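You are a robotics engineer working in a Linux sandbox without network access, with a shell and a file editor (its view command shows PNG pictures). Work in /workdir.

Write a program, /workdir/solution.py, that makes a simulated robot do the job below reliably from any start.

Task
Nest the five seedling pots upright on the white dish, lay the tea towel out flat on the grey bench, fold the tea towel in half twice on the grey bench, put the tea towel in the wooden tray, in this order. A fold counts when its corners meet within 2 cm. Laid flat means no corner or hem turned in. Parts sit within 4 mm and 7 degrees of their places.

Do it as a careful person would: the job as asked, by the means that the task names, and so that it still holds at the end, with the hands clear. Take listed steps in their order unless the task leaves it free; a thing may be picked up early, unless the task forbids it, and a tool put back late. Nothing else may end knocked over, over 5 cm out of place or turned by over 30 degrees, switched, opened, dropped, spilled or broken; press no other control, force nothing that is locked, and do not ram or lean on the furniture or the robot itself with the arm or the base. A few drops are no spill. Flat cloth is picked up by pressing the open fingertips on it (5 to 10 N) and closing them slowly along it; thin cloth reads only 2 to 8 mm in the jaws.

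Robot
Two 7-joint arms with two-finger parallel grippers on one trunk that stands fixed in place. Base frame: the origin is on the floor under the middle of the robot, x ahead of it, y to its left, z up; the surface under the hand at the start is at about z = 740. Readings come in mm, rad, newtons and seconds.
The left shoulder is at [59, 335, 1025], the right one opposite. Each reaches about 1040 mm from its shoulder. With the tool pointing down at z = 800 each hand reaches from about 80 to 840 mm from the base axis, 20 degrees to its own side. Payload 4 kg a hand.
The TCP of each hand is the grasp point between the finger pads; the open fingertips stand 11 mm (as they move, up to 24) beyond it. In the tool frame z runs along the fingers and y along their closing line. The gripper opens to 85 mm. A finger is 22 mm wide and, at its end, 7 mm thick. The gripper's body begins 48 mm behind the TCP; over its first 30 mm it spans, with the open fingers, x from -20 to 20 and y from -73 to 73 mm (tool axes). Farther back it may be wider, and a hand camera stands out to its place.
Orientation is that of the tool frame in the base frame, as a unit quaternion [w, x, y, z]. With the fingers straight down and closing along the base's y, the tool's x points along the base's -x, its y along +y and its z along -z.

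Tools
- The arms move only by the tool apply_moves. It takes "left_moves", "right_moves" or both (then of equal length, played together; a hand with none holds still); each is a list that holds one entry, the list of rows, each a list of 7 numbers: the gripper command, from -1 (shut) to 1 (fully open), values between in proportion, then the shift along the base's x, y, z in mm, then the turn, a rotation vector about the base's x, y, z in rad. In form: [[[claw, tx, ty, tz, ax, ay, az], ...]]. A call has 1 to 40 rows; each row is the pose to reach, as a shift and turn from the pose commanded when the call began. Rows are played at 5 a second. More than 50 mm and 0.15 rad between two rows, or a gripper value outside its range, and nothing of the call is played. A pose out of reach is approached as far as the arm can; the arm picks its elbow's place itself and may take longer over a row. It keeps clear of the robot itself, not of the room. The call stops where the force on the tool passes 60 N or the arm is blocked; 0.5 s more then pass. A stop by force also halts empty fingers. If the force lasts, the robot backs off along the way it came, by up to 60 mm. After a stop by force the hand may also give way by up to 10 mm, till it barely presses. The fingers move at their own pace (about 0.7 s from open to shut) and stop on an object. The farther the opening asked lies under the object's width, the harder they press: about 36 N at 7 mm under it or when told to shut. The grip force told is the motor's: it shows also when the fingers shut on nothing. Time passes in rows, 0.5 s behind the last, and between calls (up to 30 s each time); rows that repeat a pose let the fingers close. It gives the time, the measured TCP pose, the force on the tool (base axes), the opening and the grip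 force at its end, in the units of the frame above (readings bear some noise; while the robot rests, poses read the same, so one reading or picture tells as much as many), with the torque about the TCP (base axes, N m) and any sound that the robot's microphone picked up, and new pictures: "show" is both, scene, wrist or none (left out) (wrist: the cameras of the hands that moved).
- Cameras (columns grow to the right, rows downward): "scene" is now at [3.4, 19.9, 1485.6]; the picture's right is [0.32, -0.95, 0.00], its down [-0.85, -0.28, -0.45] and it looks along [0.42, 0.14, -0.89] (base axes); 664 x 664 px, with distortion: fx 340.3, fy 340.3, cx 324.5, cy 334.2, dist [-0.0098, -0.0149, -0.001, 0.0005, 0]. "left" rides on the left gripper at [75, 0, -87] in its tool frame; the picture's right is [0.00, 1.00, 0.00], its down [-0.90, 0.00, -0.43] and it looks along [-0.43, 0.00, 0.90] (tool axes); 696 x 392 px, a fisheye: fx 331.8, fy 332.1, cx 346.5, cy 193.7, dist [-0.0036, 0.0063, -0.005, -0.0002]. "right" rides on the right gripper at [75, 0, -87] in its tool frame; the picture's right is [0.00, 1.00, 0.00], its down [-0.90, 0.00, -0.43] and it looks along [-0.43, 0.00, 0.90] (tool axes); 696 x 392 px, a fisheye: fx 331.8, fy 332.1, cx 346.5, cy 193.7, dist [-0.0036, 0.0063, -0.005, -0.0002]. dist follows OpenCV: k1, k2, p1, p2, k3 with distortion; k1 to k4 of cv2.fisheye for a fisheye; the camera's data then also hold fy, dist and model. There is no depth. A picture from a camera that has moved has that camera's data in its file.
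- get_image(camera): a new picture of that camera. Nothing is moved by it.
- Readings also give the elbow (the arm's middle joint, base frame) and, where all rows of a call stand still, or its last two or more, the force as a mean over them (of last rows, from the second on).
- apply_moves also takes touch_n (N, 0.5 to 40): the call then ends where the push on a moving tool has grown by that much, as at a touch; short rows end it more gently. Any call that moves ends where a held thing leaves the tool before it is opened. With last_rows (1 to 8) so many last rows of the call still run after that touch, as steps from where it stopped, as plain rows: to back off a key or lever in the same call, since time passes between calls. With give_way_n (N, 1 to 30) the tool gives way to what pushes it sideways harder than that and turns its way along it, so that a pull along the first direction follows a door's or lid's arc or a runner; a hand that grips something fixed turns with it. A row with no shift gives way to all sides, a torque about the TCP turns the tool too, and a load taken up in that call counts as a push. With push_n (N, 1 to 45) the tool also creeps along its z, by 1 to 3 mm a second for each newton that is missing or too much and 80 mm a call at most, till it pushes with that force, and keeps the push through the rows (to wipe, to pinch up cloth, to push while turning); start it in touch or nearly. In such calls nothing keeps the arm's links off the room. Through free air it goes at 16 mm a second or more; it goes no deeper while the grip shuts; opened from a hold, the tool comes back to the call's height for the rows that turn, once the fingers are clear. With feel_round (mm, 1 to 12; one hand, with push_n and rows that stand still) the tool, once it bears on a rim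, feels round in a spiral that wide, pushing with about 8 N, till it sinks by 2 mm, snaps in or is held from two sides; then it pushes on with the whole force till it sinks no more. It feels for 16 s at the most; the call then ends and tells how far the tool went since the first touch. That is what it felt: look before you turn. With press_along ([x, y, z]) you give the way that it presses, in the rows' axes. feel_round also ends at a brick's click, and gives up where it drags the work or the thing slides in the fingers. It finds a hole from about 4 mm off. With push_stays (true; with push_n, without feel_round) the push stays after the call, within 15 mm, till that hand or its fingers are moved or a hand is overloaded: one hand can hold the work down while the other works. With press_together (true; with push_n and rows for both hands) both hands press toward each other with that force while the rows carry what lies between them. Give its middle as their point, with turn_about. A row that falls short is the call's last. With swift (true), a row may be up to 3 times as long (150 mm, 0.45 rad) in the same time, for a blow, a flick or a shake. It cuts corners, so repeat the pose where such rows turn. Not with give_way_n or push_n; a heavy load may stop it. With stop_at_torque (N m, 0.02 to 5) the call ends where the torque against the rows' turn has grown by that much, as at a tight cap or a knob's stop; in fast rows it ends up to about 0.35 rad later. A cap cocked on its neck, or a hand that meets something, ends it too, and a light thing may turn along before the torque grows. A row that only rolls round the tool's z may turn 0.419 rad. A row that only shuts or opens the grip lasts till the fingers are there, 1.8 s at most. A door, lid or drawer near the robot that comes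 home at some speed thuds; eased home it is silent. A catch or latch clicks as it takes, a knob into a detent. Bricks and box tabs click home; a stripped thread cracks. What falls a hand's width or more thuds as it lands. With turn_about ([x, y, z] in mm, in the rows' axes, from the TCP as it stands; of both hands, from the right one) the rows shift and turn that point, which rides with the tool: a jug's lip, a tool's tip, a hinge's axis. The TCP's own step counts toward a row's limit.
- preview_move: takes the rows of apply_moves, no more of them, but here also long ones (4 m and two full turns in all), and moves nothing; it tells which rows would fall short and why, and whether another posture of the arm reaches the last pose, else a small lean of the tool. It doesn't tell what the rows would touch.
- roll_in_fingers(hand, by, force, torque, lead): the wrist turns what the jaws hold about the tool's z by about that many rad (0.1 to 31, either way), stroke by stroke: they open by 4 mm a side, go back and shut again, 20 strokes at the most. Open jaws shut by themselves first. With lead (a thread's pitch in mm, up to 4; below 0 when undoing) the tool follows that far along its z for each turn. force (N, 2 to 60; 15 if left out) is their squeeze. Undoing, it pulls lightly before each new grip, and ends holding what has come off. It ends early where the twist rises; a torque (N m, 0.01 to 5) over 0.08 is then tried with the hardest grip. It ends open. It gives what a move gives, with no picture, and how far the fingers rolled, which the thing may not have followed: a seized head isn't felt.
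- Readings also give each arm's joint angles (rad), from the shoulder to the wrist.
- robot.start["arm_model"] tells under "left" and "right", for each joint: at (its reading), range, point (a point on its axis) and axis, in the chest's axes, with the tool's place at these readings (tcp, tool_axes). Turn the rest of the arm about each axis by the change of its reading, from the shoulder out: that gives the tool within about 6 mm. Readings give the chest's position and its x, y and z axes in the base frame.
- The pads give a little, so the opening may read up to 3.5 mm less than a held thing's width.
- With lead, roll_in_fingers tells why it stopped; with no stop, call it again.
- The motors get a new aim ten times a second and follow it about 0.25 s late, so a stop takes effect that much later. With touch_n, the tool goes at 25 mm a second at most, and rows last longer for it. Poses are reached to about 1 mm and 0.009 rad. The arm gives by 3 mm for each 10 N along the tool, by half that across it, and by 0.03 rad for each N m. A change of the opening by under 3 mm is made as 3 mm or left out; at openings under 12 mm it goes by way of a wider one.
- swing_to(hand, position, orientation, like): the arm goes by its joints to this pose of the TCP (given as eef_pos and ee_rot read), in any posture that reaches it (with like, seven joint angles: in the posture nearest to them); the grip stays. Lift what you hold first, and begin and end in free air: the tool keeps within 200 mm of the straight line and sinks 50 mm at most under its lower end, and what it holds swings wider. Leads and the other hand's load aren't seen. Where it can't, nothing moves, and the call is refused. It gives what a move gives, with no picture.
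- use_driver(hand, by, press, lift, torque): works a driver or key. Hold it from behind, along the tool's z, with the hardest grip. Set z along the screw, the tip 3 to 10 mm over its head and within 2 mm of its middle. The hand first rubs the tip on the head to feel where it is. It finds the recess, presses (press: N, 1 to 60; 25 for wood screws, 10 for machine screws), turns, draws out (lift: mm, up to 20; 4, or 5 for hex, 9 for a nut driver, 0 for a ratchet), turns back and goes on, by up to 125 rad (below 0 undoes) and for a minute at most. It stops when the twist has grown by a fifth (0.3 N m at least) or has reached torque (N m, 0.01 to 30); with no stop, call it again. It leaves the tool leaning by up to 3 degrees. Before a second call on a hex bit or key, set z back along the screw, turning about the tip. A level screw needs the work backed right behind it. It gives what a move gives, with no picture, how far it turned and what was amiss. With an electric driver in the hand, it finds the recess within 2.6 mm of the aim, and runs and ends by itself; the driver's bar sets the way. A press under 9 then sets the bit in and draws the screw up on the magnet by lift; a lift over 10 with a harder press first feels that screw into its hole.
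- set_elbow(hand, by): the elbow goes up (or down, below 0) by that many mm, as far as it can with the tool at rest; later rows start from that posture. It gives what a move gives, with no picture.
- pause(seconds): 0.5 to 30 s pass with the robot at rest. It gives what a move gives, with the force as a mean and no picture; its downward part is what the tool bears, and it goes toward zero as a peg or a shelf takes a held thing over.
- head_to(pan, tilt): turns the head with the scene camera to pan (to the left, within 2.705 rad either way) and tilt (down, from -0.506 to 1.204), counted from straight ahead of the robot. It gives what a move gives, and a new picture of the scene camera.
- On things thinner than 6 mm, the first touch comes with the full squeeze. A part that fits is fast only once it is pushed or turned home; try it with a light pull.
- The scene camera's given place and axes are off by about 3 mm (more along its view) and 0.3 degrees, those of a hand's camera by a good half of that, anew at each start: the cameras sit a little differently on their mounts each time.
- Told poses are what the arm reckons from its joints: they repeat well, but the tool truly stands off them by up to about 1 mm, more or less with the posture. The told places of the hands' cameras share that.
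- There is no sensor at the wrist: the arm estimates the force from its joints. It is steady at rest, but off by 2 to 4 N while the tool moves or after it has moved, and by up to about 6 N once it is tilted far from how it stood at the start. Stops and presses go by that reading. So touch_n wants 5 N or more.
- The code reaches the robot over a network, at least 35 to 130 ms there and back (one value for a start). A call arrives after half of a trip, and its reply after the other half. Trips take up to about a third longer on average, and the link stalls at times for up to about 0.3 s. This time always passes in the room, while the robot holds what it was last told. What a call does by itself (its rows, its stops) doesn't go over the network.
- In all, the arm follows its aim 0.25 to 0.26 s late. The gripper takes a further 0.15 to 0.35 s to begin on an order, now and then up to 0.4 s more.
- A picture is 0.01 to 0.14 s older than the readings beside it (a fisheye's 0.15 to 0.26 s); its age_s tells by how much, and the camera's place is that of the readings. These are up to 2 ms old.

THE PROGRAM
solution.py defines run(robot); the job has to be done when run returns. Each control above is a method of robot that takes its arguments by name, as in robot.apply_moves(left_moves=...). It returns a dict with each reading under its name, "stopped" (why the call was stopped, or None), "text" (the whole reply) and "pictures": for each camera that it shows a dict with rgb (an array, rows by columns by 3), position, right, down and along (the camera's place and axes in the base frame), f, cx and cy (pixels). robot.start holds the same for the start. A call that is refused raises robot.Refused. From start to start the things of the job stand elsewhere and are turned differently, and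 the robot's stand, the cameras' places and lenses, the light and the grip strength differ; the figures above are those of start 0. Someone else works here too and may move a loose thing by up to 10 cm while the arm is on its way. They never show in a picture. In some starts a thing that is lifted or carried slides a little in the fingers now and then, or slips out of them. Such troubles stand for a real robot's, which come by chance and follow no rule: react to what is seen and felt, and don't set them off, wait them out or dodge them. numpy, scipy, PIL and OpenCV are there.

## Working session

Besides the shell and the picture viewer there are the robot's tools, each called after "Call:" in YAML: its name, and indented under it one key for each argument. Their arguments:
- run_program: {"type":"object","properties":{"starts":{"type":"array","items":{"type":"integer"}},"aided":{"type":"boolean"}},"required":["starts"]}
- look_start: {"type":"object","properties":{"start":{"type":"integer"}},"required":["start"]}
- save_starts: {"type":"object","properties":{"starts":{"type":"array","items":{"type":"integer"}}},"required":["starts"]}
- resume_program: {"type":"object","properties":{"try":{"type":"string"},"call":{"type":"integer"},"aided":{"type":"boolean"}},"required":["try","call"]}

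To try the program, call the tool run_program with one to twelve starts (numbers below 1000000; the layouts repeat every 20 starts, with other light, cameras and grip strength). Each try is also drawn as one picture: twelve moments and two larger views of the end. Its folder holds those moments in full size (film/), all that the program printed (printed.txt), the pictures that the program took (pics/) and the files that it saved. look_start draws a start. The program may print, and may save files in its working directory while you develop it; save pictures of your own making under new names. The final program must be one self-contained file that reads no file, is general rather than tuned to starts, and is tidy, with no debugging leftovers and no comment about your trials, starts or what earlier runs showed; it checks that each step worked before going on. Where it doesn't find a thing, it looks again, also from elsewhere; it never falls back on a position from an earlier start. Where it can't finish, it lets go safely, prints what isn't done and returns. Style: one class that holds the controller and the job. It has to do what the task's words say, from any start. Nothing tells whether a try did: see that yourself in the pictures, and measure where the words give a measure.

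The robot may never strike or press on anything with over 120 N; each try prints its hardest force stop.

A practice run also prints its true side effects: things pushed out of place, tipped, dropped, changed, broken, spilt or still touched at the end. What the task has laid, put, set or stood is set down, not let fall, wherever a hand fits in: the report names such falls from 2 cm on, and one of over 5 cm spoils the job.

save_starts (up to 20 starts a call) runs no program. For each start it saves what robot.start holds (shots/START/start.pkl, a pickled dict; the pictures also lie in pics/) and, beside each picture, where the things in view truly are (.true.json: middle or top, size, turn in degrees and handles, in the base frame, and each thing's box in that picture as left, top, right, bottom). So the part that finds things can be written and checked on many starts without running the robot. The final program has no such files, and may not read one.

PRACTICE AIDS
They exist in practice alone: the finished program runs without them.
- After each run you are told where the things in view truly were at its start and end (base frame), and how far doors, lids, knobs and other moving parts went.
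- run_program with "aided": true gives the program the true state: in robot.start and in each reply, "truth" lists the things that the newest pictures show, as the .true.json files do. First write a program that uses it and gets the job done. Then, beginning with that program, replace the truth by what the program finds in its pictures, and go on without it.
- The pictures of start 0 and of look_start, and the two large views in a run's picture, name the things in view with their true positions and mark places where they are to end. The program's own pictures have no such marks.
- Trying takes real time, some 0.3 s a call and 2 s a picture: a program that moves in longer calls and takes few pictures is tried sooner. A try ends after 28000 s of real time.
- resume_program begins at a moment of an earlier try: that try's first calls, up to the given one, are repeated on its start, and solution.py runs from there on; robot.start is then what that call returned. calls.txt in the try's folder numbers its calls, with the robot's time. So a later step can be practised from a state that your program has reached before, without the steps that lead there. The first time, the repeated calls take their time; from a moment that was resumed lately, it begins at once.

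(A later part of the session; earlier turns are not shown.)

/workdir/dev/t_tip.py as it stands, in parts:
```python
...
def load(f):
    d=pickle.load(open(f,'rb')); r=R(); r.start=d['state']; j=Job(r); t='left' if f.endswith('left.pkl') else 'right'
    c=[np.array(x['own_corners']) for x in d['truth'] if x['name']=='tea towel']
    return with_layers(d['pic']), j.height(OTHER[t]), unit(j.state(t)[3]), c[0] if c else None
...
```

```bash
cd /workdir && sed -n 800,1120p dev/main.py; cat dev/build.py; cat dev/wrap.py; cat dev/x8.py
```

```text
                self.uncover(pic, guess)
        else:
            raise Trouble("the towel's second corner does not show")
        self.pinch({"left": (corner + axis * (TAIL + 26j), np.angle(-axis) - np.pi / 2, 0)}, 2 * TAIL + 5)

    def room(self):
        """From where to where the bench is free between tray and dish."""
        centre, axis, length, width = self.tray
        return centre.imag + abs(axis.imag) * length / 2 + abs(axis.real) * width / 2, self.dish.imag - DISH_RADIUS

    def lane(self):
        return 1j * (np.mean(self.room()) - 5)

    def hang(self, roll):
        """Lifts the towel by two corners of a hem and draws that hem straight; gives half the hands' distance."""
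        y = self.lane()
        self.carry({hand: [pose(z=self.height(hand) + 90)] for hand in HANDS}, step=30)
        self.carry_pairs([self.pair(450 + y - 20j, 125, 1030, 0.1), self.pair(540 + y, 125, 1290, 1.0, roll)], step=35)
        wide = self.pair(540 + y, 175, 1290, 1.0, roll)
        self.move({hand: [end] for hand, end in zip(HANDS, wide)}, step=5, touch_n=5)
        return abs(self.place("left") - self.place("right")) / 2 - 5

    def spread(self, first):
        """Lays the hanging towel down toward the robot, its free hem trailing."""
        roll = 0.7 * first
        half, y = self.hang(roll), self.lane()
        self.carry_pairs([self.pair(730 + y, half, 1290, 1.25, roll)], step=22, hold=3)
        way = [(720, 1225, 1.2), (615, 1168, 0.9), (450, 1030, 0.4), (310, 870, 0), (self.edge + 25, 765, 0)]
        self.carry_pairs([self.pair(x + y, half, z, lean, roll) for x, z, lean in way], step=22)
        self.move({hand: [pose(gap=60)] for hand in HANDS})
        self.travel({hand: [pose(self.place(hand) - 10, 790), pose(z=850)] for hand in HANDS}, step=20)
        if any(map(self.twisted, HANDS)):
            self.park(*HANDS)

    def slide(self, starts, middle):
        """Slides the towel under the shut fingertips, till they are side by side about a middle."""
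        self.press({hand: (starts[hand], 0, 0) for hand in HANDS}, 0, push=6)
        half = abs(starts["left"] - starts["right"]) / 2 + 1
        goals = {hand: middle + 1j * SIDE[hand] * half for hand in HANDS}
        self.move({hand: [pose(at, lean=self.lean_for(hand, at, BENCH, unit(at - SHOULDER[hand])))] for hand, at in goals.items()},
                  step=10, push_n=6)
        self.travel({hand: [pose(z=800)] for hand in HANDS}, step=20)

    def view_sides(self, x, z):
        """Pictures of the towel's two long edges, each with the place where that edge is expected."""
        places = {hand: x + self.lane() + 135j * SIDE[hand] for hand in HANDS}
        self.travel({hand: [self.rise(hand, 890), self.over(hand, at, z, INWARD[hand], 85)] for hand, at in places.items()}, hold=1)
        return {hand: (self.look(hand), at) for hand, at in places.items()}

    def smooth(self):
        """Lets the near hem fall open over the bench's edge, then draws the towel back by its far hem."""
        y = self.lane()
        self.slide({hand: self.edge + 145 + y + 105j * SIDE[hand] for hand in HANDS}, self.edge + 25 + y)
        starts, out = {}, {}
        for hand, (pic, guess) in self.view_sides(self.edge + 310, 900).items():
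            with suppress(Trouble):
                corner, axis, _, out[hand] = find_corner(pic, guess, SIDE[hand], np.pi + np.arange(-6, 7) * 0.07, 120)
                starts[hand] = corner + axis * (18 + 62j * SIDE[hand])
        if not starts:
            raise Trouble("the towel's far hem does not show")
        if len(starts) < 2 or not side_by_side(starts["left"], starts["right"], WIDTH - 124):
            hand = max(starts, key=lambda hand: (out[hand], SIDE[hand] * (starts[hand] - y).imag))
            starts[hand] += 20j * SIDE[hand]
            starts[OTHER[hand]] = starts[hand] - 175j * SIDE[hand]
            y += 40j * SIDE[hand]
        self.slide(starts, self.edge + 30 + LENGTH - 18 + y)

    def find_hems(self):
        """The corners of the far hem (1) and of the near one (-1), where both of them show about a width apart."""
        views, hems = self.view_sides(self.edge + 22 + LENGTH / 2, 960), {}
        for way in (1, -1):
            with suppress(Trouble):
                hem = {hand: find_corner(pic, middle + way * 220, way * SIDE[hand], np.angle(-way) + np.arange(-7, 8) * 0.06, 100)
                       for hand, (pic, middle) in views.items()}
                if side_by_side(hem["left"].at, hem["right"].at, WIDTH):
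                    hems[way] = hem
        return hems

    def pinch_hem(self, hems):
        """Pinches a hem at both corners; the far one if it can, so that the hems take turns at hanging free."""
        if not hems:
            raise Trouble("both hems of the towel are out of shape")
        way = max(hems)
        self.pinch({hand: (corner.at + corner.axis * (TAIL + 28j * way * SIDE[hand]), INWARD[hand] + np.angle(-way * corner.axis), 0)
                    for hand, corner in hems[way].items()}, 2 * TAIL + 5)

    def flatten(self):
        holder = "left"
        self.grab_heap(holder)
        for turn in range(5):
            length = self.take_lowest(holder)
            if turn and length > 558 - 12 * turn or turn == 4:
                break
            self.hand_over(holder, length)
            holder = OTHER[holder]
        self.lay_diagonal(length)
        self.pinch_peak()
        for turn in range(4):
            self.spread(turn == 0)
            self.smooth()
            hems = self.find_hems()
            if lies_flat(hems):
                return hems
            if turn < 3:
                self.pinch_hem(hems)
        raise Trouble("the towel does not lie flat")

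    # Folding

    def fold_once(self, hems):
        """Lifts the towel by the middles of its long edges and lays it down doubled; gives the crease's middle."""
        far, near = ({hand: corner.at for hand, corner in hems[way].items()} for way in (1, -1))
        axis = unit(sum(far.values()) - sum(near.values()))
        middle = np.mean([*far.values(), *near.values()])
        half = abs(far["left"] + near["left"] - far["right"] - near["right"]) / 4 - 22
        shy = np.clip((95 + middle.imag + half - self.dish.imag) / 130, 0, 0.3)
        self.pinch({hand: (middle + 1j * SIDE[hand] * half * axis, INWARD[hand] + np.angle(axis), 1j * axis * shy * (hand == "left"))
                    for hand in HANDS}, 50)
        low, high = self.room()
        y = 1j * min(max(230, low + WIDTH / 2 + 15), high - WIDTH / 2 - 18)
        self.carry({hand: [pose(z=BENCH + 100)] for hand in HANDS}, step=20)
        self.carry_pairs([self.pair(at, half, z, shy=shy) for at, z in ((middle, 1010), (540 + y, 1050))], step=25, hold=2)
        self.carry_pairs([self.pair(690 + y, half, 990, 0.6, shy=shy)], step=25, hold=3)
        way = [(660, 970, 0.6), (570, 952, 0.5), (470, 920, 0.3), (330, 770, 0.1), (305, 750, 0.1)]
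        self.carry_pairs([self.pair(x + y, half, z, lean, shy=shy) for x, z, lean in way], step=20)
        self.move({hand: [pose(gap=40)] for hand in HANDS})
        self.travel({hand: [pose(self.place(hand) - 10, 790), pose(z=850)] for hand in HANDS}, step=25)
        return 290 + y

    def check(self, good, complaint):
        if not good:
            raise Trouble(complaint)

    def survey_half(self, crease, white):
        """Checks the first fold; gives the places for both hands on the line midway between the long edges."""
        self.travel({hand: [self.rise(hand, 900), self.over(hand, crease + 150 + 205j * SIDE[hand], 915, INWARD[hand], 85)]
                     for hand in HANDS}, hold=1)
        reach = {}
        for hand in HANDS:
            pic, side = self.look(hand), SIDE[hand]
            edge = crease + 0.5j * side * WIDTH
            first = edge + FOLDED_LENGTH - HEM[white]
            window = (-30, 200, *sorted((-30 * side, 70 * side)))
            end, _, quality = find_stripes(pic, level(BENCH + 5), 5, side * WIDTH, window, first - 85 - 20j * side, 24,
                                           np.pi + np.arange(-3, 4) * 0.04)
            self.check(quality > 0.7 and abs((end - first).real) < 7, "the first fold is not in the middle")
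            reach[hand] = stripe_reach(pic, BENCH + 4, edge, 1, 1j * side)
        self.check(abs(reach["left"] + reach["right"] - 7).max() < 12, "the corners of the first fold do not meet")
        near, far = 0.5j * (reach["left"] - reach["right"])
        return {"left": crease + FOLDED_LENGTH - 28 + far, "right": crease + 24 + near}

    def in_line(self, middle, half, z, axis, lean=0):
        """Poses of both hands on a line that points away from the robot, the left hand farther off.

        The right hand does not lean back under the left arm.
        """
        leans = {"left": 1j * lean - 0.1, "right": 1j * max(lean, 0) + 0.1}
        return [self.reaching(hand, middle + SIDE[hand] * half * axis, z, np.angle(axis), axis * leans[hand]) for hand in HANDS]

    def press_in_line(self, places, axis, gap, push, layers, lean=0):
        self.travel({"right": [self.rise("right", 900), pose(places["right"] - 220j + 20, 900, np.angle(axis), 0.1 * axis, gap)],
                     "left": [self.rise("left", 900), pose(places["left"] + 20 * axis, 900, np.angle(axis), -0.1 * axis, gap)]})
        self.press({hand: (at, np.angle(axis), axis * (1j * lean - 0.1 * SIDE[hand])) for hand, at in places.items()}, gap, push, layers)

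    def leave_line(self, way):
        """Lifts the open hands off the cloth and takes the right one out of the left one's way."""
        self.travel({hand: [pose(self.place(hand) + way, 800), pose(z=890)] for hand in HANDS}, step=25)
        self.travel({"right": [pose(self.place("right") - 180j + 20, 900, lean=0)]})

    GAP2, PUSH2, LEAN2, LEAN3 = 42, 10, 1.1, -1.0

    def fold_again(self, places):
        """Lifts the doubled towel by its middle line and lays it down to the right; gives its middle."""
        middle, span = (places["left"] + places["right"]) / 2, places["left"] - places["right"]
        axis, half = unit(span), abs(span) / 2
        self.press_in_line(places, axis, self.GAP2, self.PUSH2, 2)
        self.shut_slowly(self.GAP2, self.PUSH2)
        lean = self.LEAN2
        self.carry_pairs([self.in_line(middle, half, 790, axis), self.in_line(middle + 10j, half, 870, axis, 0.45 * lean),
                          self.in_line(middle + 40j, half, 930, 1, 0.8 * lean)], step=20, hold=2)
        self.carry_pairs([self.in_line(middle + 145j, half, 915, 1, lean)], step=20, hold=3)
        way = [(120, 895, lean), (55, 880, lean), (0, 855, 0.85 * lean), (-80, 775, 0.5), (-100, 756, 0.4)]
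        self.carry_pairs([self.in_line(middle + 1j * y, half, z, 1, lean) for y, z, lean in way], step=16)
        self.move({hand: [pose(gap=36)] for hand in HANDS})
        self.leave_line(-25j)
        return middle - 30j

    def survey_quarter(self, hand, middle, axis, white, z):
        """Checks the twice folded towel; gives its middle, its long axis and its width."""
        side = 1j * axis * SIDE[hand]
        self.travel({hand: [self.rise(hand, 900), self.over(hand, middle + 30 * axis - 5 * side, 950, np.angle(-side), 85, -0.25 * side)]},
                    hold=1)
        pic = self.look(hand)
        window = (-30, 225, -20, FOLDED_WIDTH + 20)
        guess = middle + axis * (FOLDED_LENGTH / 2 - HEM[white] - 97.5)
        end, back, quality = find_stripes(pic, level(z), 5, FOLDED_WIDTH, window, guess, 45, np.angle(-axis) + np.arange(-4, 5) * 0.05)
        self.check(quality > 0.65, "the towel's top layer is out of shape")
        axis = -back
        start = end + back * (FOLDED_LENGTH - HEM[white] + 0.5j * FOLDED_WIDTH)
        left, right = (stripe_reach(pic, z - 4, start + 0.5j * way * FOLDED_WIDTH * axis, axis, 1j * way * axis) for way in (1, -1))
        self.check(abs(left + right - 2).max() < 12, "the corners of the second fold do not meet")
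        near, far = start - 1j * axis * (FOLDED_WIDTH / 2 + right) + axis * np.array([30, FOLDED_LENGTH - 55])
        axis = unit(far - near)
        return near + axis * (FOLDED_LENGTH / 2 - 30), axis

    def stow(self, crease, axis):
        """Takes the folded towel up by its crease and lays it in the tray.

        One finger of each hand holds the cloth down, and the other sweeps the crease up to it.
        """
        gap, push, half = 64, 8, 96
        at = crease + 1j * axis * (gap - 9)
        self.press_in_line({hand: at + axis * (half * SIDE[hand] - 0.5j * gap) for hand in HANDS}, axis, gap, push, 2, 0.07)
        self.shut_slowly(gap, push, 1j * axis)
        centre, along, *_ = self.tray
        lean = self.LEAN3
        self.carry_pairs([self.in_line(at + 1j * axis * y, half, z, axis) for y, z in ((10, 780), (50, 860), (0, 915))]
                         + [self.in_line(centre + 100j * along, half, 915, along, 0.4 * lean),
                            self.in_line(centre + 97j * along, half, 900, along, lean)], step=20, hold=3)
        way = [(93, 872, lean), (62, 845, lean), (25, 812, 0.9 * lean), (-18, 775, 0.5 * lean), (-42, 757, 0.1 * lean)]
        self.carry_pairs([self.in_line(centre + 1j * along * y, half, z, along, lean) for y, z, lean in way], step=12, hold=2)
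        self.move({hand: [pose(self.place(hand) - 0.5j * along * gap, gap=gap) for gap in (14, 24, 34, 44, 54)] for hand in HANDS}, hold=3)
        self.leave_line(0)
        self.travel({"left": [pose(self.place("left") + 250j + 30, 930)]})
        self.park("left")

    # The whole job

    def let_go(self):
        """Sets down whatever cloth is held and takes the hands clear."""
        self.now = self.robot.pause(seconds=0.5)
        holding = [hand for hand in HANDS if self.gap[hand] < 1 and self.holds(hand) and self.height(hand) > BENCH + 60]
        holder = max(holding, key=self.height, default=None)
        others = sorted(set(HANDS) - {holder}, key=lambda hand: -SIDE[hand] * self.place(hand).imag)
        with suppress(Trouble):
            self.move({hand: [pose(gap=70)] for hand in others})
        for hand in others:
            self.withdraw(hand)
        if holder:
            with suppress(Trouble):
                y, yaw = self.lane(), INWARD[holder] / 2
                self.hoist(holder, FOOT, max(self.height(holder), 1400))
                self.travel({holder: [pose(FOOT + y), self.reaching(holder, 520 + y, 1150, yaw, 0.6 * heading(yaw)),
                                      self.over(holder, 480 + y, 950, yaw), self.over(holder, 400 + y, 785, yaw)]}, step=30)
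            self.withdraw(holder)

    def withdraw(self, hand):
        for _ in range(3):
            with suppress(Trouble):
                self.go(hand, pose(gap=85))
                return self.park(hand)

    def fold_and_stow(self):
        hems = self.flatten()
        white = hems[1]["left"].white
        middle = self.fold_again(self.survey_half(self.fold_once(hems), white))
        self.stow(*self.survey_quarter("left", middle, 1, white, BENCH + 11))
        self.survey_quarter("right", *self.tray[:2], white, BENCH + 17)

    def handle_towel(self):
        self.locate_tray()
        for _ in range(8):
            try:
                return self.fold_and_stow()
            except Trouble as trouble:
                print("Starting the towel again:", trouble)
                self.let_go()
        raise Trouble("the towel could not be folded")

    def work(self):
        self.park(*HANDS)
        self.nest_pots()
        self.park("left")
        self.handle_towel()
        self.park(*HANDS)


def run(robot):
    Job(robot).work()
import sys,pickle
# build.py extra.py [stage files...]
L={tuple(pickle.load(open(f'/workdir/shots/{s}/start.pkl','rb'))['left_eef_pos'][:2]):s for s in range(20)}
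extra=open('/workdir/dev/'+sys.argv[1]).read() if len(sys.argv)>1 else ''
R={}
for f in sys.argv[2:]:
    b=open(f,'rb').read(); R[pickle.loads(b)[2]['key']]=b
w=open('/workdir/dev/wrap.py').read().replace('@LAYOUTS@',repr(L)).replace('@EXTRA@',extra).replace('@RESUME@',repr(R))
w=w.replace('@TRACED@',repr(['fit_lying_pot','find_stripes','find_corner','lowest_tip','find_edge','find_tray']))
w=w.replace('@STAGES@',repr(['nest_pots','grab_heap','take_lowest','lay_diagonal','pinch_peak','spread','smooth','find_hems','pinch_hem','fold_once','fold_again','stow','let_go']))
src=open('/workdir/dev/main.py').read()+w
compile(src,'s','exec'); open('/workdir/solution.py','w').write(src)


# ---------------------------------------------------------------- development harness
import inspect, json, pickle, time, traceback

LAYOUTS = @LAYOUTS@
T0 = time.time()
LOG = open("log.txt", "w")


def rnd(v):
    if isinstance(v, (tuple, list)):
        return "(" + ", ".join(rnd(x) for x in v) + ")"
    if isinstance(v, np.ndarray):
        return rnd(v.tolist()) if v.ndim else rnd(v.item())
    if isinstance(v, complex):
        return f"{v.real:.1f}{v.imag:+.1f}j" if abs(v) > 1.01 or v == 0 else f"<{np.degrees(np.angle(v)):.1f}"
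    if isinstance(v, (float, np.floating)):
        return f"{v:.2f}" if abs(v) < 10 else f"{v:.1f}"
    return str(v)[:60]


def log(*a):
    print(*a, file=LOG, flush=True)


def traced(f):
    def g(*a, **k):
        out = f(*a, **k)
        log("     ", f.__name__, "->", rnd(out))
        return out
    return g


for _n in @TRACED@:
    if _n in globals():
        globals()[_n] = traced(globals()[_n])


def where():
    skip = ("where", "play", "move", "go", "travel", "carry", "carry_pairs", "look", "g", "<dictcomp>", "<listcomp>", "<genexpr>", "overview", "pinch", "<lambda>", "press", "press_in_line")
    f = inspect.currentframe()
    while f.f_code.co_name in skip:
        f = f.f_back
    return f"{f.f_code.co_name}_{f.f_lineno}"


class Counter:
    def __init__(self, robot):
        self.robot, self.start, self.Refused, self.n = robot, robot.start, robot.Refused, 0

    def __getattr__(self, name):
        def call(**k):
            self.n += 1
            return getattr(self.robot, name)(**k)
        return call


def staged(name):
    def g(self, *a):
        log(f"== {name}{rnd(a)[:40]} after call {self.robot.n}")
        return getattr(Job, name)(self, *a)
    return g


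class Dev(Job):
    def __init__(self, robot):
        super().__init__(Counter(robot))
        self.layout = LAYOUTS[min(LAYOUTS, key=lambda k: abs(np.array(k) - robot.start["left_eef_pos"][:2]).sum())]
        self.shots, self.calls, self.truth = 0, 0, []

    def play(self, rows, options):
        try:
            ok = super().play(rows, options)
        except Trouble as t:
            log("TROUBLE", where(), t, self.now.get("stopped"))
            raise
        s = self.now
        log(f"{s['time_s']:.0f}s/{time.time()-T0:.0f} {where()}", *[
            f"| {h[0]} {rnd(self.place(h))} z{self.height(h):.1f} F{s[h+'_contact_force']} gap {s[h+'_finger_gap']} gf {s[h+'_finger_force']:.0f}"
            + (f" MISS {self.miss({h: rows[-1][h]}):.0f}" if self.miss({h: rows[-1][h]}) > 8 and not options else "")
            for h in rows[0]], ("STOP " + s["stopped"][:90]) if s["stopped"] else "")
        return ok

    def look(self, camera):
        r = self.robot.get_image(camera=camera)
        pic = r["pictures"][camera]
        self.shots += 1
        self.truth = r.get("truth") or []
        name = f"s{self.shots:03d}_{where()}_{camera}"
        keep = {k: v for k, v in self.now.items() if k not in ("pictures", "text", "arm_model", "truth")}
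        pickle.dump({"pic": pic, "truth": self.truth, "state": keep}, open(name + ".pkl", "wb"))
        t = [t for t in self.truth if t["name"] == "tea towel"]
        if t:
            self.own = np.array(t[0]["own_corners"])
        log("   ", name, *([np.array(t[0]["own_corners"]).astype(int).tolist(), "open", t[0].get("lies_open")] if t and "pot" not in name else []))
        return with_layers(pic)

@EXTRA@

for _n in @STAGES@:
    if hasattr(Job, _n) and _n not in vars(Dev):
        setattr(Dev, _n, staged(_n))
RESUME = @RESUME@


def run(robot):
    job = Dev(robot)
    try:
        key = min(RESUME, key=lambda k: abs(np.array(k) - [*robot.start["left_eef_pos"], *robot.start["right_eef_pos"]]).sum()) if RESUME and robot.start["time_s"] > 0 else None
        if key:
            name, args, state, job.robot.n = pickle.loads(RESUME[key])
            vars(job).update(state)
            log("resumed at", name, job.robot.n, "time", robot.start["time_s"])
            job.resumed(name, args)
        else:
            job.work()
    except Exception:
        log(traceback.format_exc())
        print(traceback.format_exc()[-300:])
        job.look("scene")
    ORDER = [0, 2, 3, 4, 9, 10, 12, 13, 14, 17, 1, 5, 8, 11, 15, 19, 6, 7, 16, 18]
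    index = property(lambda s: s.ORDER.index(s.layout))
    GAP2 = property(lambda s: (36, 44)[s.index % 2])
    PUSH2 = property(lambda s: (7, 12)[s.index // 2 % 2])
    LEAN2 = 1.0
    LEAN3 = -1.0
    restarts = 0
    watch = False

    def c(self):
        return self.own[:, 0] + 1j * self.own[:, 1]

    def nest_pots(self):
        self.locate_dish()

    def check(self, good, complaint):
        f = __import__("sys")._getframe(1).f_locals
        log("CHECK", good, complaint, *[f"{k} {rnd(list(f[k].values()) if isinstance(f[k], dict) else f[k])}" for k in ("quality", "end", "first", "reach", "left", "right") if k in f])

    def carry_pairs(self, pairs, **options):
        Job.carry_pairs(self, pairs, **options)
        if self.watch:
            self.look("scene")
            if len(getattr(self, "order", ())):
                log("HANG", self.own[self.order].astype(int).tolist())

    def let_go(self):
        log("== let_go", traceback.format_exc().splitlines()[-1])
        self.restarts += 1
        self.watch, self.order = False, []
        Job.let_go(self)
        if self.restarts >= 3 or self.now["time_s"] > 250:
            raise RuntimeError("enough")

    def fold_once(self, hems):
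        log("== fold_once")
        self.watch = True
        return Job.fold_once(self, hems)

    def survey_half(self, crease, white):
        log("== survey_half")
        for dx in (320, 40):
            self.travel({hand: [self.rise(hand, 900), self.over(hand, crease + dx + 205j * SIDE[hand], 915, INWARD[hand], 85)] for hand in HANDS}, hold=1)
            self.look("left"), self.look("right")
        places = Job.survey_half(self, crease, white)
        c = self.c()
        top, bottom = (sorted(c[k], key=lambda p: p.imag) for k in (([1, 2], [0, 3]) if white else ([0, 3], [1, 2])))
        log("RES1 white", white, rnd(np.array(top) - bottom), "top", rnd(top), "pinch off", rnd(places["left"].imag - c.imag.mean()))
        order = [int(np.flatnonzero(c == p)[0]) for p in (top[1], bottom[1], bottom[0], top[0])]
        self.order = order
        return places

    def shut_slowly(self, gap, push, side=0):
        self.look("left")
        before = self.c()[self.order]
        Job.shut_slowly(self, gap, push, side)
        self.look("left"), self.look("right")
        log("SHUT", gap, push, self.opening("left"), self.opening("right"), "moved", rnd((self.c()[self.order] - before).imag))

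    def survey_quarter(self, hand, middle, axis, white, z):
        log("== survey_quarter", hand)
        side = 1j * axis * SIDE[hand]
        for dx in (170, -50):
            self.travel({hand: [self.rise(hand, 900), self.over(hand, middle + dx * axis + 20 * side, 915, np.angle(-side), 85)]}, hold=1)
            self.look(hand)
        out = Job.survey_quarter(self, hand, middle, axis, white, z)
        c = self.c()[self.order]
        log("RES2" if hand == "left" else "RES3", self.GAP2, self.LEAN2, "spread", rnd(abs(c[:, None] - c).max()), rnd((c - c[0]) / axis), "z", self.own[self.order, 2],
            "corner", rnd((c[0] - middle) / axis), "crease", rnd((out[0] - middle) / axis), rnd(out[1] / axis))
        return out
```

```bash
cd /workdir && grep -E "^RES|^SHUT|^CHECK False" runs/019_start*/log.txt runs/020_start*/log.txt | cut -c1-230; grep -n -A16 "def settle" dev/main_v6.py; grep -n "settle\|slope" dev/main_v6.py; cat dev/dry.py
```

```text
runs/019_start0/log.txt:SHUT 3.2 2.9
runs/019_start0/log.txt:RES1 settle 0 white True (-1.0+6.0j, 1.0+1.0j) top (533.0+59.0j, 535.0+403.0j) pinch off 0.25
runs/019_start0/log.txt:SHUT 3.2 2.0
runs/019_start0/log.txt:CHECK False the corners of the second fold do not meet quality 0.92 end 499.6+274.4j left (45.5, 4.50) right (0.50, 0.50)
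runs/019_start0/log.txt:RES2 40 1.1 spread 222.3 (0.0+0.0j, -192.0+112.0j, -86.0-34.0j, -12.0+6.0j) z [741. 741. 741. 741.] corner 129.0+78.2j crease 5.9-89.7j <-1.5
runs/019_start0/log.txt:SHUT 6.1 7.5
runs/019_start0/log.txt:CHECK False the corners of the second fold do not meet quality 0.83 end 455.4-98.2j left (37.5, 1.50) right (0.50, 0.50)
runs/019_start0/log.txt:RES3 40 1.1 spread 295.7 (0.0+0.0j, -273.1+113.4j, -130.9+78.6j, -6.6+9.2j) z [748. 741. 741. 747.] corner 120.3+67.4j crease -0.3-84.5j <-0.9
runs/019_start10/log.txt:SHUT 2.5 4.0
runs/019_start10/log.txt:RES1 settle 1 white True (2.0+5.0j, 0.0+5.0j) top (536.0+62.0j, 532.0+406.0j) pinch off 0.00
runs/019_start10/log.txt:SHUT 3.1 3.1
runs/019_start10/log.txt:CHECK False the corners of the second fold do not meet quality 0.91 end 494.7+280.2j left (45.5, 45.5) right (0.50, 1.50)
runs/019_start10/log.txt:RES2 40 1.1 spread 200.2 (0.0+0.0j, -165.0+112.0j, -137.0-75.0j, <0.0) z [743. 750. 741. 741.] corner 123.0+79.5j crease 4.9-88.1j <-0.5
runs/019_start10/log.txt:SHUT 3.7 4.3
runs/019_start10/log.txt:CHECK False the corners of the second fold do not meet quality 0.83 end 480.9-136.5j left (45.5, 45.5) right (-11.5, -10.5)
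runs/019_start10/log.txt:RES3 40 1.1 spread 226.7 (0.0+0.0j, -177.5+110.3j, -132.2+49.3j, -1.0-32.0j) z [748. 741. 741. 747.] corner 119.1+70.5j crease -1.6-82.5j <-1.2
runs/019_start12/log.txt:SHUT 2.4 2.9
runs/019_start12/log.txt:RES1 settle 0 white True (6.0+3.0j, 14.0+5.0j) top (537.0+67.0j, 526.0+412.0j) pinch off -0.50
runs/019_start12/log.txt:SHUT 4.3 5.2
runs/019_start12/log.txt:RES2 40 0.5 spread 13.3 (0.0+0.0j, -4.0+2.0j, 3.0+3.0j, 0.0-10.0j) z [748. 743. 741. 741.] corner 126.0+84.2j crease 2.8-86.3j <-0.9
runs/019_start12/log.txt:SHUT 7.6 6.0
runs/019_start12/log.txt:RES3 40 0.5 spread 21.4 (0.0+0.0j, -6.7+12.6j, 6.1+20.2j, 0.2+21.4j) z [755. 751. 749. 747.] corner 126.3+66.7j crease 2.0-70.1j <-3.6
runs/019_start13/log.txt:SHUT 3.1 2.7
runs/019_start13/log.txt:RES1 settle 0 white False (<0.0, 1.0-1.0j) top (536.0+59.0j, 534.0+405.0j) pinch off -0.75
runs/019_start13/log.txt:SHUT 6.1 4.0
runs/019_start13/log.txt:RES2 46 1.1 spread 9.85 (0.0+0.0j, -6.0+7.0j, -4.0+5.0j, -2.0-2.0j) z [745. 742. 741. 741.] corner 129.0+75.8j crease 4.9-93.9j <-1.3
runs/019_start13/log.txt:SHUT 4.8 4.8
runs/019_start13/log.txt:RES3 46 1.1 spread 19.0 (0.0+0.0j, -6.9+15.6j, 4.5+15.4j, 10.8+15.6j) z [752. 750. 749. 747.] corner 118.9+74.8j crease 0.1-79.9j <-0.6
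runs/019_start19/log.txt:SHUT 2.4 2.4
runs/019_start19/log.txt:RES1 settle 1 white False (3.0+1.0j, 2.0+5.0j) top (534.0+62.0j, 534.0+408.0j) pinch off -0.50
runs/019_start19/log.txt:SHUT 4.1 3.2
runs/019_start19/log.txt:CHECK False the corners of the second fold do not meet quality 0.90 end 534.1+282.9j left (28.5, 12.5) right (3.50, 1.50)
runs/019_start19/log.txt:RES2 46 0.5 spread 135.3 (0.0+0.0j, -86.0+66.0j, -77.0-69.0j, -26.0-6.0j) z [741. 741. 741. 742.] corner 121.0+86.2j crease 6.8-86.0j <0.1
runs/019_start19/log.txt:SHUT 8.0 8.8
runs/019_start19/log.txt:CHECK False the corners of the second fold do not meet quality 0.69 end 591.3-226.8j left (45.5, -0.50) right (-7.50, -1.50)
runs/019_start19/log.txt:RES3 46 0.5 spread 188.1 (0.0+0.0j, -161.0+91.7j, -115.8+72.9j, 0.9-4.0j) z [751. 747. 791. 747.] corner 119.0+76.0j crease 44.5-86.2j <-3.2
runs/019_start2/log.txt:SHUT 4.8 2.7
runs/019_start2/log.txt:RES1 settle 0 white True (3.0+10.0j, 0.0+10.0j) top (535.0+61.0j, 534.0+408.0j) pinch off -2.00
runs/019_start2/log.txt:SHUT 4.8 7.1
runs/019_start2/log.txt:CHECK False the corners of the second fold do not meet quality 0.90 end 510.7+263.3j left (8.50, 21.5) right (7.50, -5.50)
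runs/019_start2/log.txt:RES2 46 1.1 spread 46.8 (0.0+0.0j, -15.0+31.0j, -35.0+31.0j, -31.0+8.0j) z [741. 741. 741. 741.] corner 143.0+56.5j crease 6.3-93.2j <-0.5
runs/019_start2/log.txt:SHUT 4.8 6.5
runs/019_start2/log.txt:CHECK False the corners of the second fold do not meet quality 0.90 end 553.2-75.9j left (5.50, 30.5) right (7.50, -0.50)
runs/019_start2/log.txt:RES3 46 1.1 spread 59.2 (0.0+0.0j, -26.4+42.1j, -45.7+37.7j, -39.2+22.0j) z [747. 747. 747. 747.] corner 141.5+52.9j crease 8.0-100.8j <-2.2
runs/019_start3/log.txt:SHUT 2.9 3.1
runs/019_start3/log.txt:RES1 settle 1 white True (2.0+9.0j, 2.0+6.0j) top (535.0+62.0j, 535.0+406.0j) pinch off -0.75
runs/019_start3/log.txt:SHUT 3.1 2.9
runs/019_start3/log.txt:RES2 40 0.5 spread 25.2 (0.0+0.0j, -1.0+7.0j, -8.0+9.0j, -5.0-16.0j) z [742. 741. 741. 741.] corner 129.0+79.2j crease 8.7-91.2j <-0.9
runs/019_start3/log.txt:SHUT 4.8 9.6
runs/019_start3/log.txt:CHECK False the corners of the second fold do not meet quality 0.90 end 513.3-102.1j left (4.50, 12.5) right (-6.50, 1.50)
runs/019_start3/log.txt:RES3 40 0.5 spread 42.1 (0.0+0.0j, -7.3+16.9j, -2.7+15.0j, -20.9-22.9j) z [749. 748. 747. 747.] corner 121.5+76.6j crease -1.9-80.9j <-3.7
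runs/019_start4/log.txt:SHUT 2.3 3.6
runs/019_start4/log.txt:RES1 settle 1 white False (3.0+1.0j, 1.0+4.0j) top (534.0+58.0j, 533.0+405.0j) pinch off -0.25
runs/019_start4/log.txt:SHUT 2.3 3.6
runs/019_start4/log.txt:CHECK False the corners of the second fold do not meet quality 0.95 end 529.3+276.2j left (45.5, 9.50) right (0.50, 2.50)
runs/019_start4/log.txt:RES2 46 1.1 spread 198.5 (0.0+0.0j, -148.0+105.0j, -124.0-92.0j, -8.0+1.0j) z [741. 741. 741. 741.] corner 125.0+82.2j crease -0.2-88.3j <-2.1
runs/019_start4/log.txt:SHUT 13.7 8.8
runs/019_start4/log.txt:CHECK False the corners of the second fold do not meet quality 0.76 end 592.3-205.6j left (45.5, -3.50) right (-0.50, -9.50)
runs/019_start4/log.txt:RES3 46 1.1 spread 281.5 (0.0+0.0j, -258.1+112.2j, -149.7+43.2j, -5.1+4.4j) z [747. 741. 741. 747.] corner 125.6+73.9j crease 43.2-77.5j <1.5
runs/019_start9/log.txt:SHUT 3.5 2.3
runs/019_start9/log.txt:RES1 settle 0 white True (0.0+2.0j, 2.0+6.0j) top (533.0+57.0j, 535.0+404.0j) pinch off 2.50
runs/019_start9/log.txt:SHUT 4.3 4.1
runs/019_start9/log.txt:RES2 46 0.5 spread 12.4 (0.0+0.0j, -4.0-2.0j, -2.0-3.0j, -3.0-12.0j) z [744. 743. 743. 741.] corner 127.0+84.2j crease 7.8-84.7j <-0.0
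runs/019_start9/log.txt:SHUT 10.4 8.7
runs/019_start9/log.txt:RES3 46 0.5 spread 16.2 (0.0+0.0j, -8.9+3.1j, -6.2+4.8j, -15.9+2.6j) z [749. 750. 749. 747.] corner 126.0+58.1j crease -7.6-99.2j <-4.1
runs/020_start20/log.txt:CHECK False the first fold is not in the middle quality 0.86 end 516.6+48.7j first 527.5+60.0j reach ((-0.50, -3.50))
runs/020_start20/log.txt:CHECK False the corners of the first fold do not meet quality 0.86 end 516.6+48.7j first 527.5+60.0j reach ((-0.50, -3.50), (19.5, 5.50))
runs/020_start20/log.txt:RES1 white False (75.0+43.0j, 6.0+42.0j) top (522.0+59.0j, 534.0+394.0j) pinch off 20.2
runs/020_start20/log.txt:SHUT 44 12 3.2 3.5 moved (-20.0, -19.0, 5.00, 20.0)
runs/020_start20/log.txt:CHECK False the corners of the second fold do not meet quality 0.94 end 524.7+275.5j left (32.5, 4.50) right (-1.50, 1.50)
runs/020_start20/log.txt:RES2 44 1.0 spread 209.7 (0.0+0.0j, -100.0+8.0j, -193.0-82.0j, -14.0-12.0j) z [758. 754. 741. 758.] corner 117.0+80.2j crease 1.0-84.7j <-0.5
runs/020_start20/log.txt:SHUT 64 8 7.5 7.2 moved (6.00, 5.00, 3.00, 5.00)
runs/020_start20/log.txt:CHECK False the corners of the second fold do not meet quality 0.68 end 540.1-84.9j left (32.5, -0.50) right (-1.50, 1.50)
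runs/020_start20/log.txt:RES3 44 1.0 spread 153.5 (0.0+0.0j, -136.7+60.9j, -148.8+37.6j, -1.7-3.8j) z [753. 793. 741. 747.] corner 117.7+76.1j crease 46.2-88.4j <-1.7
runs/020_start21/log.txt:RES1 white False (1.0+11.0j, 3.0+6.0j) top (533.0+29.0j, 535.0+370.0j) pinch off -1.05
runs/020_start21/log.txt:SHUT 44 7 5.5 4.1 moved (-17.0, -8.00, 12.0, 15.0)
runs/020_start21/log.txt:CHECK False the corners of the second fold do not meet quality 0.96 end 529.7+243.9j left (45.5, 5.50) right (0.50, 0.50)
runs/020_start21/log.txt:RES2 44 1.0 spread 175.3 (0.0+0.0j, -157.0+78.0j, -83.0+0.0j, -7.0-8.0j) z [742. 741. 741. 741.] corner 129.0+84.1j crease 2.9-85.7j <-0.4
runs/020_start21/log.txt:SHUT 64 8 9.3 3.5 moved (1.00, 6.00, -3.00, -1.00)
runs/020_start21/log.txt:CHECK False the corners of the second fold do not meet quality 0.89 end 574.3-86.8j left (45.5, 2.50) right (-6.50, 4.50)
runs/020_start21/log.txt:RES3 44 1.0 spread 182.2 (0.0+0.0j, -156.6+85.4j, -108.9+82.5j, 1.2-5.7j) z [750. 754. 773. 747.] corner 124.9+73.2j crease -3.3-91.2j <-5.9
runs/020_start22/log.txt:RES1 white True (8.0-9.0j, 56.0+31.0j) top (536.0+60.0j, 533.0+405.0j) pinch off 8.50
runs/020_start22/log.txt:SHUT 36 7 2.4 2.1 moved (-16.0, -5.00, 9.00, 19.0)
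runs/020_start22/log.txt:CHECK False the corners of the second fold do not meet quality 0.92 end 487.6+286.0j left (45.5, 3.50) right (-0.50, 2.50)
runs/020_start22/log.txt:RES2 36 1.0 spread 199.4 (0.0+0.0j, -194.0+46.0j, -156.0-71.0j, -5.0-1.0j) z [743. 741. 741. 741.] corner 118.0+84.0j crease 3.7-87.6j <0.7
runs/020_start22/log.txt:SHUT 64 8 11.9 4.5 moved (-3.00, -3.00, 1.00, 5.00)
runs/020_start22/log.txt:CHECK False the towel's top layer is out of shape quality 0.59 end 568.3-56.2j
runs/020_start22/log.txt:CHECK False the corners of the second fold do not meet quality 0.59 end 568.3-56.2j left (33.5, 1.50) right (-15.5, -23.5)
runs/020_start22/log.txt:RES3 36 1.0 spread 232.6 (0.0+0.0j, -225.9+55.5j, -176.8+48.0j, -43.9+33.2j) z [747. 744. 762. 769.] corner 114.0+75.4j crease 49.3-71.7j <6.1
runs/020_start23/log.txt:RES1 white True (2.0+6.0j, 1.0+6.0j) top (536.0+62.0j, 535.0+409.0j) pinch off -1.50
runs/020_start23/log.txt:SHUT 44 7 4.0 4.0 moved (-19.0, -9.00, 9.00, 18.0)
runs/020_start23/log.txt:CHECK False the corners of the second fold do not meet quality 0.91 end 492.3+278.8j left (31.5, 45.5) right (1.50, -0.50)
runs/020_start23/log.txt:RES2 44 1.0 spread 107.2 (0.0+0.0j, -86.0+64.0j, -77.0-41.0j, -9.0-1.0j) z [741. 741. 741. 741.] corner 124.0+86.2j crease 2.9-88.3j <0.7
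runs/020_start23/log.txt:SHUT 64 8 4.4 3.6 moved (-2.00, 1.00, -1.00, -2.00)
runs/020_start23/log.txt:CHECK False the corners of the second fold do not meet quality 0.74 end 518.4-104.3j left (45.5, 36.5) right (-1.50, -3.50)
runs/020_start23/log.txt:RES3 44 1.0 spread 216.7 (0.0+0.0j, -147.0+85.1j, -183.7+109.3j, 2.8-1.1j) z [748. 747. 758. 747.] corner 125.2+71.1j crease -1.7-86.8j <-2.0
runs/020_start25/log.txt:RES1 white True (1.0+4.0j, 2.0+3.0j) top (535.0+59.0j, 535.0+405.0j) pinch off 0.25
runs/020_start25/log.txt:SHUT 36 7 2.0 2.0 moved (-19.0, -12.0, 18.0, 18.0)
runs/020_start25/log.txt:CHECK False the corners of the second fold do not meet quality 0.90 end 497.9+278.6j left (45.5, 45.5) right (1.50, 1.50)
runs/020_start25/log.txt:RES2 36 1.0 spread 177.9 (0.0+0.0j, -142.0+98.0j, -129.0-64.0j, 3.0-5.0j) z [742. 744. 741. 741.] corner 124.0+85.8j crease 6.0-87.9j <-0.9
runs/020_start25/log.txt:SHUT 64 8 12.8 3.6 moved (4.00, -2.00, -1.00, 7.00)
runs/020_start25/log.txt:CHECK False the corners of the second fold do not meet quality 0.77 end 530.0-138.9j left (45.5, 39.5) right (-4.50, -14.5)
runs/020_start25/log.txt:RES3 36 1.0 spread 205.7 (0.0+0.0j, -176.1+106.2j, -143.2+46.6j, -66.4+34.2j) z [747. 741. 744. 776.] corner 118.7+72.4j crease -3.7-79.4j <2.1
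runs/020_start33/log.txt:RES1 white True (4.0+5.0j, 2.0+13.0j) top (535.0+61.0j, 534.0+409.0j) pinch off 0.00
runs/020_start33/log.txt:SHUT 44 7 2.1 4.8 moved (-21.0, -10.0, 10.0, 24.0)
runs/020_start33/log.txt:CHECK False the corners of the second fold do not meet quality 0.87 end 500.2+274.3j left (38.5, 32.5) right (0.50, -0.50)
runs/020_start33/log.txt:RES2 44 1.0 spread 138.0 (0.0+0.0j, -127.0+54.0j, -80.0-22.0j, -11.0+2.0j) z [741. 741. 741. 742.] corner 128.0+82.8j crease 7.9-90.4j <-0.7
runs/020_start33/log.txt:SHUT 64 8 6.5 6.1 moved (11.0, 7.00, 16.0, 19.0)
runs/020_start33/log.txt:CHECK False the corners of the second fold do not meet quality 0.67 end 534.2-17.1j left (45.5, 3.50) right (0.50, -0.50)
runs/020_start33/log.txt:RES3 44 1.0 spread 151.6 (0.0+0.0j, -135.1+68.8j, -112.2+65.2j, -4.5+9.6j) z [749. 748. 746. 748.] corner 113.1+83.1j crease 43.9-78.0j <1.4
933:    def settle(self, middle, half, shy):
934-        """Slopes the hanging towel from side to side, less each time, so that its two halves hang alike."""
935-        self.carry_pairs([self.pair(middle, half, 1050, slope=slope, shy=shy)
936-                          for slope in (0.17, 0.34, 0.17, 0, -0.24, 0, 0.12, 0, -0.05, 0)], step=25, hold=2)
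937-
938-    def check(self, good, complaint):
939-        if not good:
940-            raise Trouble(complaint)
941-
942-    def survey_half(self, crease, white):
943-        """Checks the first fold; gives the places for both hands on the line midway between the long edges."""
944-        self.travel({hand: [self.rise(hand, 900), self.over(hand, crease + 150 + 205j * SIDE[hand], 915, INWARD[hand], 85)]
945-                     for hand in HANDS}, hold=1)
946-        reach = {}
947-        for hand in HANDS:
948-            pic, side = self.look(hand), SIDE[hand]
949-            edge = crease + 0.5j * side * WIDTH
270:    """The highest rise near the middle of a profile, over and above the slope beside it."""
678:    def pair(self, middle, half, z, lean=0, roll=0, slope=0, shy=0):
681:        The right hand rolls as it leans, the left one may shy from the pots, and the line between them may slope.
683:        step, rise = 1j * half * np.cos(slope), half * np.sin(slope)
821:        self.carry_pairs([self.pair(540 + self.lane(), half, 1320, 1.0, roll, slope)
822:                          for slope in (0, 0.3, 0.6, 0.6, 0.3, 0, -0.25, 0, 0.1, 0)], step=30)
925:        self.settle(540 + y, half, shy)
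933:    def settle(self, middle, half, shy):
935:        self.carry_pairs([self.pair(middle, half, 1050, slope=slope, shy=shy)
936:                          for slope in (0.17, 0.34, 0.17, 0, -0.24, 0, 0.12, 0, -0.05, 0)], step=25, hold=2)
"""Kinematic dry run with stubbed vision: catches Python errors, reach problems and arm clashes."""
import sys,json,pickle,inspect; sys.path.insert(0,'dev')
import numpy as np, main, geo
from main import *
def seg(a,b,c,d):
    t=np.linspace(0,1,12)[:,None]; return np.linalg.norm((a+t*(b-a))[:,None]-(c+t*(d-c))[None],axis=2).min()
class Fake:
    class Refused(Exception): pass
    def __init__(s,S):
        s.start=S; s.q={h:np.array(S[h+'_joint angles']) for h in HANDS}; s.gap={h:85 for h in HANDS}; s.t=0; s.said={}
        s.cmd={h:geo.fk(h,s.q[h])[:2] for h in HANDS}; s.start=dict(S,**s.read())
    def read(s):
        o={'stopped':None,'time_s':s.t}
        for h in HANDS:
            P,R=s.cmd[h]; x,y,z,w=Rotation.from_matrix(R).as_quat()
            o.update({h+'_eef_pos':P,h+'_ee_rot':[w,x,y,z],h+'_finger_gap':max(3,s.gap[h]),h+'_contact_force':[0,0,12],h+'_joint angles':list(s.q[h]),h+'_finger_force':0})
        return o
    def say(s,kind,v):
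        f=[x for x in inspect.stack() if x.function not in ('say','apply_moves','play','move','go','travel','carry','carry_pairs','press','pinch','bear_down','slide','shut','arc')][0]
        k=(f.function,f.lineno,kind); s.said[k]=max(s.said.get(k,-1e9),round(v,2))
    def apply_moves(s,left_moves=None,right_moves=None,**k):
        mv={h:m[0] for h,m in zip(HANDS,(left_moves,right_moves)) if m}
        base=dict(s.cmd); n=len(list(mv.values())[0]); assert n<=40
        for h,m in mv.items():
            m=np.array([[0]*7]+m); assert np.linalg.norm(np.diff(m[:,1:4],axis=0),axis=1).max()<=50
            r=Rotation.from_rotvec(m[:,4:]); assert (r[1:]*r[:-1].inv()).magnitude().max()<=0.15
        for i in range(n):
            for h,m in mv.items():
                p=base[h][0]+m[i][1:4]; r=Rotation.from_rotvec(m[i][4:])*Rotation.from_matrix(base[h][1])
                q=s.q[h].copy(); q[2]*=0.9
                s.q[h],e,er=geo.ik(h,p,r,q,40); s.cmd[h]=p,r.as_matrix(); s.gap[h]=(m[i][0]+1)*42.5
                if e>2 or er>0.02: s.say(h+' short',e+100*er)
            C={}
            for h in HANDS:
                P,R,pts,_=geo.fk(h,s.q[h])
                C[h]=[(pts[1],pts[3],50),(pts[3],pts[5],47),(pts[5],P-R[:,2]*100,47),(P-R[:,2]*100,P+R[:,2]*15,22),(P-R[:,2]*110+R[:,0]*30,P-R[:,2]*100+R[:,0]*80,28),(P-R[:,2]*150,P-R[:,2]*150-R[:,0]*55,28)]
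            N=['upper','fore','wrist','fingers','camera','back']
            d,i1,i2=min((seg(a,b,c,e)-r1-r2,i1,i2) for i1,(a,b,r1) in enumerate(C['left']) for i2,(c,e,r2) in enumerate(C['right']))
            if d<20: s.say(f'clash {N[i1]}/{N[i2]}',-d)
            for h in HANDS:
                d=min(seg(a,b,np.array([3,10,740.]),np.array([3,20,1520.]))-r-50 for a,b,r in C[h])
                if d<0: s.say('trunk',-d)
                if s.stack is not None:
                    d=min(seg(a,b,s.stack-[0,0,100],s.stack)-r-29 for a,b,r in C[h])
                    if d<30: s.say('stack',-d)
        s.t+=n*.2+.5
        return s.read()
    stack=None
    def head_to(s,**k): return s.read()
    def swing_to(s,hand,like,**k):
        P,R=s.cmd[hand]; s.q[hand]=geo.ik(hand,P,Rotation.from_matrix(R),like)[0]; s.say('swing '+hand,1); return s.read()
    def pause(s,**k): return s.read()
    def get_image(s,camera): return s.start
DX,DY=0,0
def go(n):
    S=pickle.load(open(f'shots/{n}/start.pkl','rb'))
    T=json.load(open(f'shots/{n}/pics/000_left.true.json'))['things']+json.load(open(f'shots/{n}/pics/000_scene.true.json'))['things']
    pots=list({complex(*t['centre'][:2]) for t in T if t['name']=='seedling pot'}); dish=[complex(*t['centre'][:2]) for t in T if t['name']=='white dish'][0]
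    main.find_pots=lambda pic,z:list(pots); main.find_dish=lambda *a:(dish,1); main.fit_rim=lambda pic,l,g,z,*a:(g,z,1)
    def fs(pic,plane,count,width,window,guess,reach,angles):
        ax=heading(np.mean(angles)); return guess-ax*complex(window[0]+window[1],window[2]+window[3])/2,ax,1
    main.find_stripes=fs; main.hanging_outline=lambda *a:np.array([900.]); main.lowest_tip=lambda *a:np.array([540+DX,DY,950.])
    def fc(pic,guess,side,bearings,reach,least=0):
        ax=heading(np.mean(bearings)); return Corner(guess-ax*(26+35j*side),ax,bool(ax.real>0),True)
    main.stripe_reach=lambda *a:np.array([1.,1.]); main.find_corner=fc; main.find_edge=lambda *a:181.
    tr=[t for t in T if t['name']=='wooden tray'][0]; ax=heading(np.radians(tr['yaw'])); ax=ax if abs(ax.real)>.7 else 1j*ax
    main.find_tray=lambda p:(complex(*tr['centre'][:2]),ax*np.sign(ax.real),315,235)
    R=Fake(S)
    ns=dict(vars(main),log=lambda *a:0,rnd=str,traceback=__import__('traceback'))
    exec('class X(Job):\n    pass\n'+(open('dev/'+EXTRA).read() if EXTRA else ''),ns)
    class D(ns['X']):
        layout=n; own=np.array([[500,40,741],[500,45,741],[500,380,741],[500,385,741.]]); truth=[dict(name='tea towel',corners=[[280,50,741],[520,50,741],[280,230,741],[520,230,741]])]
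        LEAN2=1.1
        def let_go(s):
            import traceback; traceback.print_exc(); raise SystemExit
        def find_hems(s):
            o=Job.find_hems(s); s.k=getattr(s,'k',0)+1
            if s.k==1: o[1]['left']=o[1]['left']._replace(out=False)
            return o
        def survey_half(s,m,w):
            y=m.imag; s.own=np.array([[620,y-172,741],[615,y-177,741],[615,y+167,741],[620,y+172,741.]])
            return ns['X'].survey_half(s,m,w)
        def take_lowest(s,h): Job.take_lowest(s,h); return 570
        def has_pot(s): return True
        def locate_stack(s,pic): pass
        def flatten(s): R.stack=np.array([dish.real,dish.imag,850]); return Job.flatten(s)
    D(R).work()
    print(n,'time',round(R.t)); 
    for k,v in R.said.items(): print('   ',k,v)
EXTRA=sys.argv[1] if not sys.argv[1].isdigit() else ''
for n in sys.argv[1+bool(EXTRA):]: go(int(n))
```

```bash
cd /workdir && ls runs/020_start23/ | grep -n "shut_slowly\|fold_again" ; cat dev/sheet.py; cat dev/ortho.py
```

```text
76:s070_shut_slowly_1230_left.pkl
77:s071_shut_slowly_1233_left.pkl
78:s072_shut_slowly_1233_right.pkl
79:s073_fold_again_978_scene.pkl
80:s074_fold_again_980_scene.pkl
81:s075_fold_again_982_scene.pkl
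85:s079_shut_slowly_1230_left.pkl
86:s080_shut_slowly_1233_left.pkl
87:s081_shut_slowly_1233_right.pkl
import sys, glob, cv2, numpy as np, os
# sheet.py out cols scale files...
out, cols, scale = sys.argv[1], int(sys.argv[2]), float(sys.argv[3])
ims = []
for f in sys.argv[4:]:
    if f.endswith('.pkl'):
        import pickle
        im = pickle.load(open(f, 'rb'))['pic']['rgb'][:, :, ::-1].copy()
    else:
        im = cv2.imread(f)
    im = cv2.resize(im, None, fx=scale, fy=scale, interpolation=cv2.INTER_AREA if scale < 1 else cv2.INTER_CUBIC)
    cv2.putText(im, os.path.basename(f)[:-4], (4, 14), 0, 0.5, (0, 0, 255), 1)
    ims.append(im)
rows = []
for i in range(0, len(ims), cols):
    r = ims[i:i + cols]
    h = max(a.shape[0] for a in r)
    rows.append(np.hstack([np.pad(a, ((0, h - a.shape[0]), (0, 0), (0, 0))) for a in r]))
w = max(r.shape[1] for r in rows)
cv2.imwrite(out, np.vstack([np.pad(r, ((0, 0), (0, w - r.shape[1]), (0, 0))) for r in rows]))
"""ortho.py out cols x0 x1 y0 y1 px files... : top view (x up, y left) with true corners"""
import sys,pickle,os; sys.path.insert(0,'dev')
import numpy as np, cv2
from main import *
out,cols=sys.argv[1],int(sys.argv[2]); x0,x1,y0,y1,px=map(float,sys.argv[3:8])
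ims=[]
for f in sys.argv[8:]:
    d=pickle.load(open(f,'rb')); pic=dict(d['pic']); pic['c']=pic['rgb'].astype(np.float32)
    cells=grid(x0,x1,y0,y1,px)[::-1,::-1]
    im=np.nan_to_num(sample(pic,'c',level(742)(cells))).astype(np.uint8)[:,:,::-1].copy()
    for t in d['truth']:
        if t['name']=='tea towel':
            for k,c in enumerate(t['own_corners']):
                p=(int((y1-c[1])/px),int((x1-c[0])/px)); cv2.circle(im,p,3,(0,0,255),-1); cv2.putText(im,f"{k}:{c[2]:.0f}",(p[0]+4,p[1]-4),0,0.4,(0,0,200),1)
    cv2.putText(im,'/'.join(f.split('/')[-2:])[4:-4],(4,14),0,0.42,(0,160,0),1); ims.append(im)
while len(ims)%cols: ims.append(ims[0]*0)
cv2.imwrite(out,np.vstack([np.hstack(ims[i:i+cols]) for i in range(0,len(ims),cols)]))
```

```bash
cd /workdir && python - <<'E'
import glob,pickle,cv2,numpy as np
rows=[]
for s in (23,25,33):
    fs=sorted(glob.glob(f'runs/020_start{s}/s*_shut_slowly*'))[:3]+sorted(glob.glob(f'runs/020_start{s}/s*_fold_again*'))[:1]
    ims=[pickle.load(open(f,'rb'))['pic']['rgb'][:,:,::-1] for f in fs]
    rows.append(np.hstack([cv2.resize(im[130:392,148:548],None,fx=1.3,fy=1.3) for im in ims[:3]]))
cv2.imwrite('/tmp/a.png',np.vstack(rows))
E
```

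```text
(no output)
```

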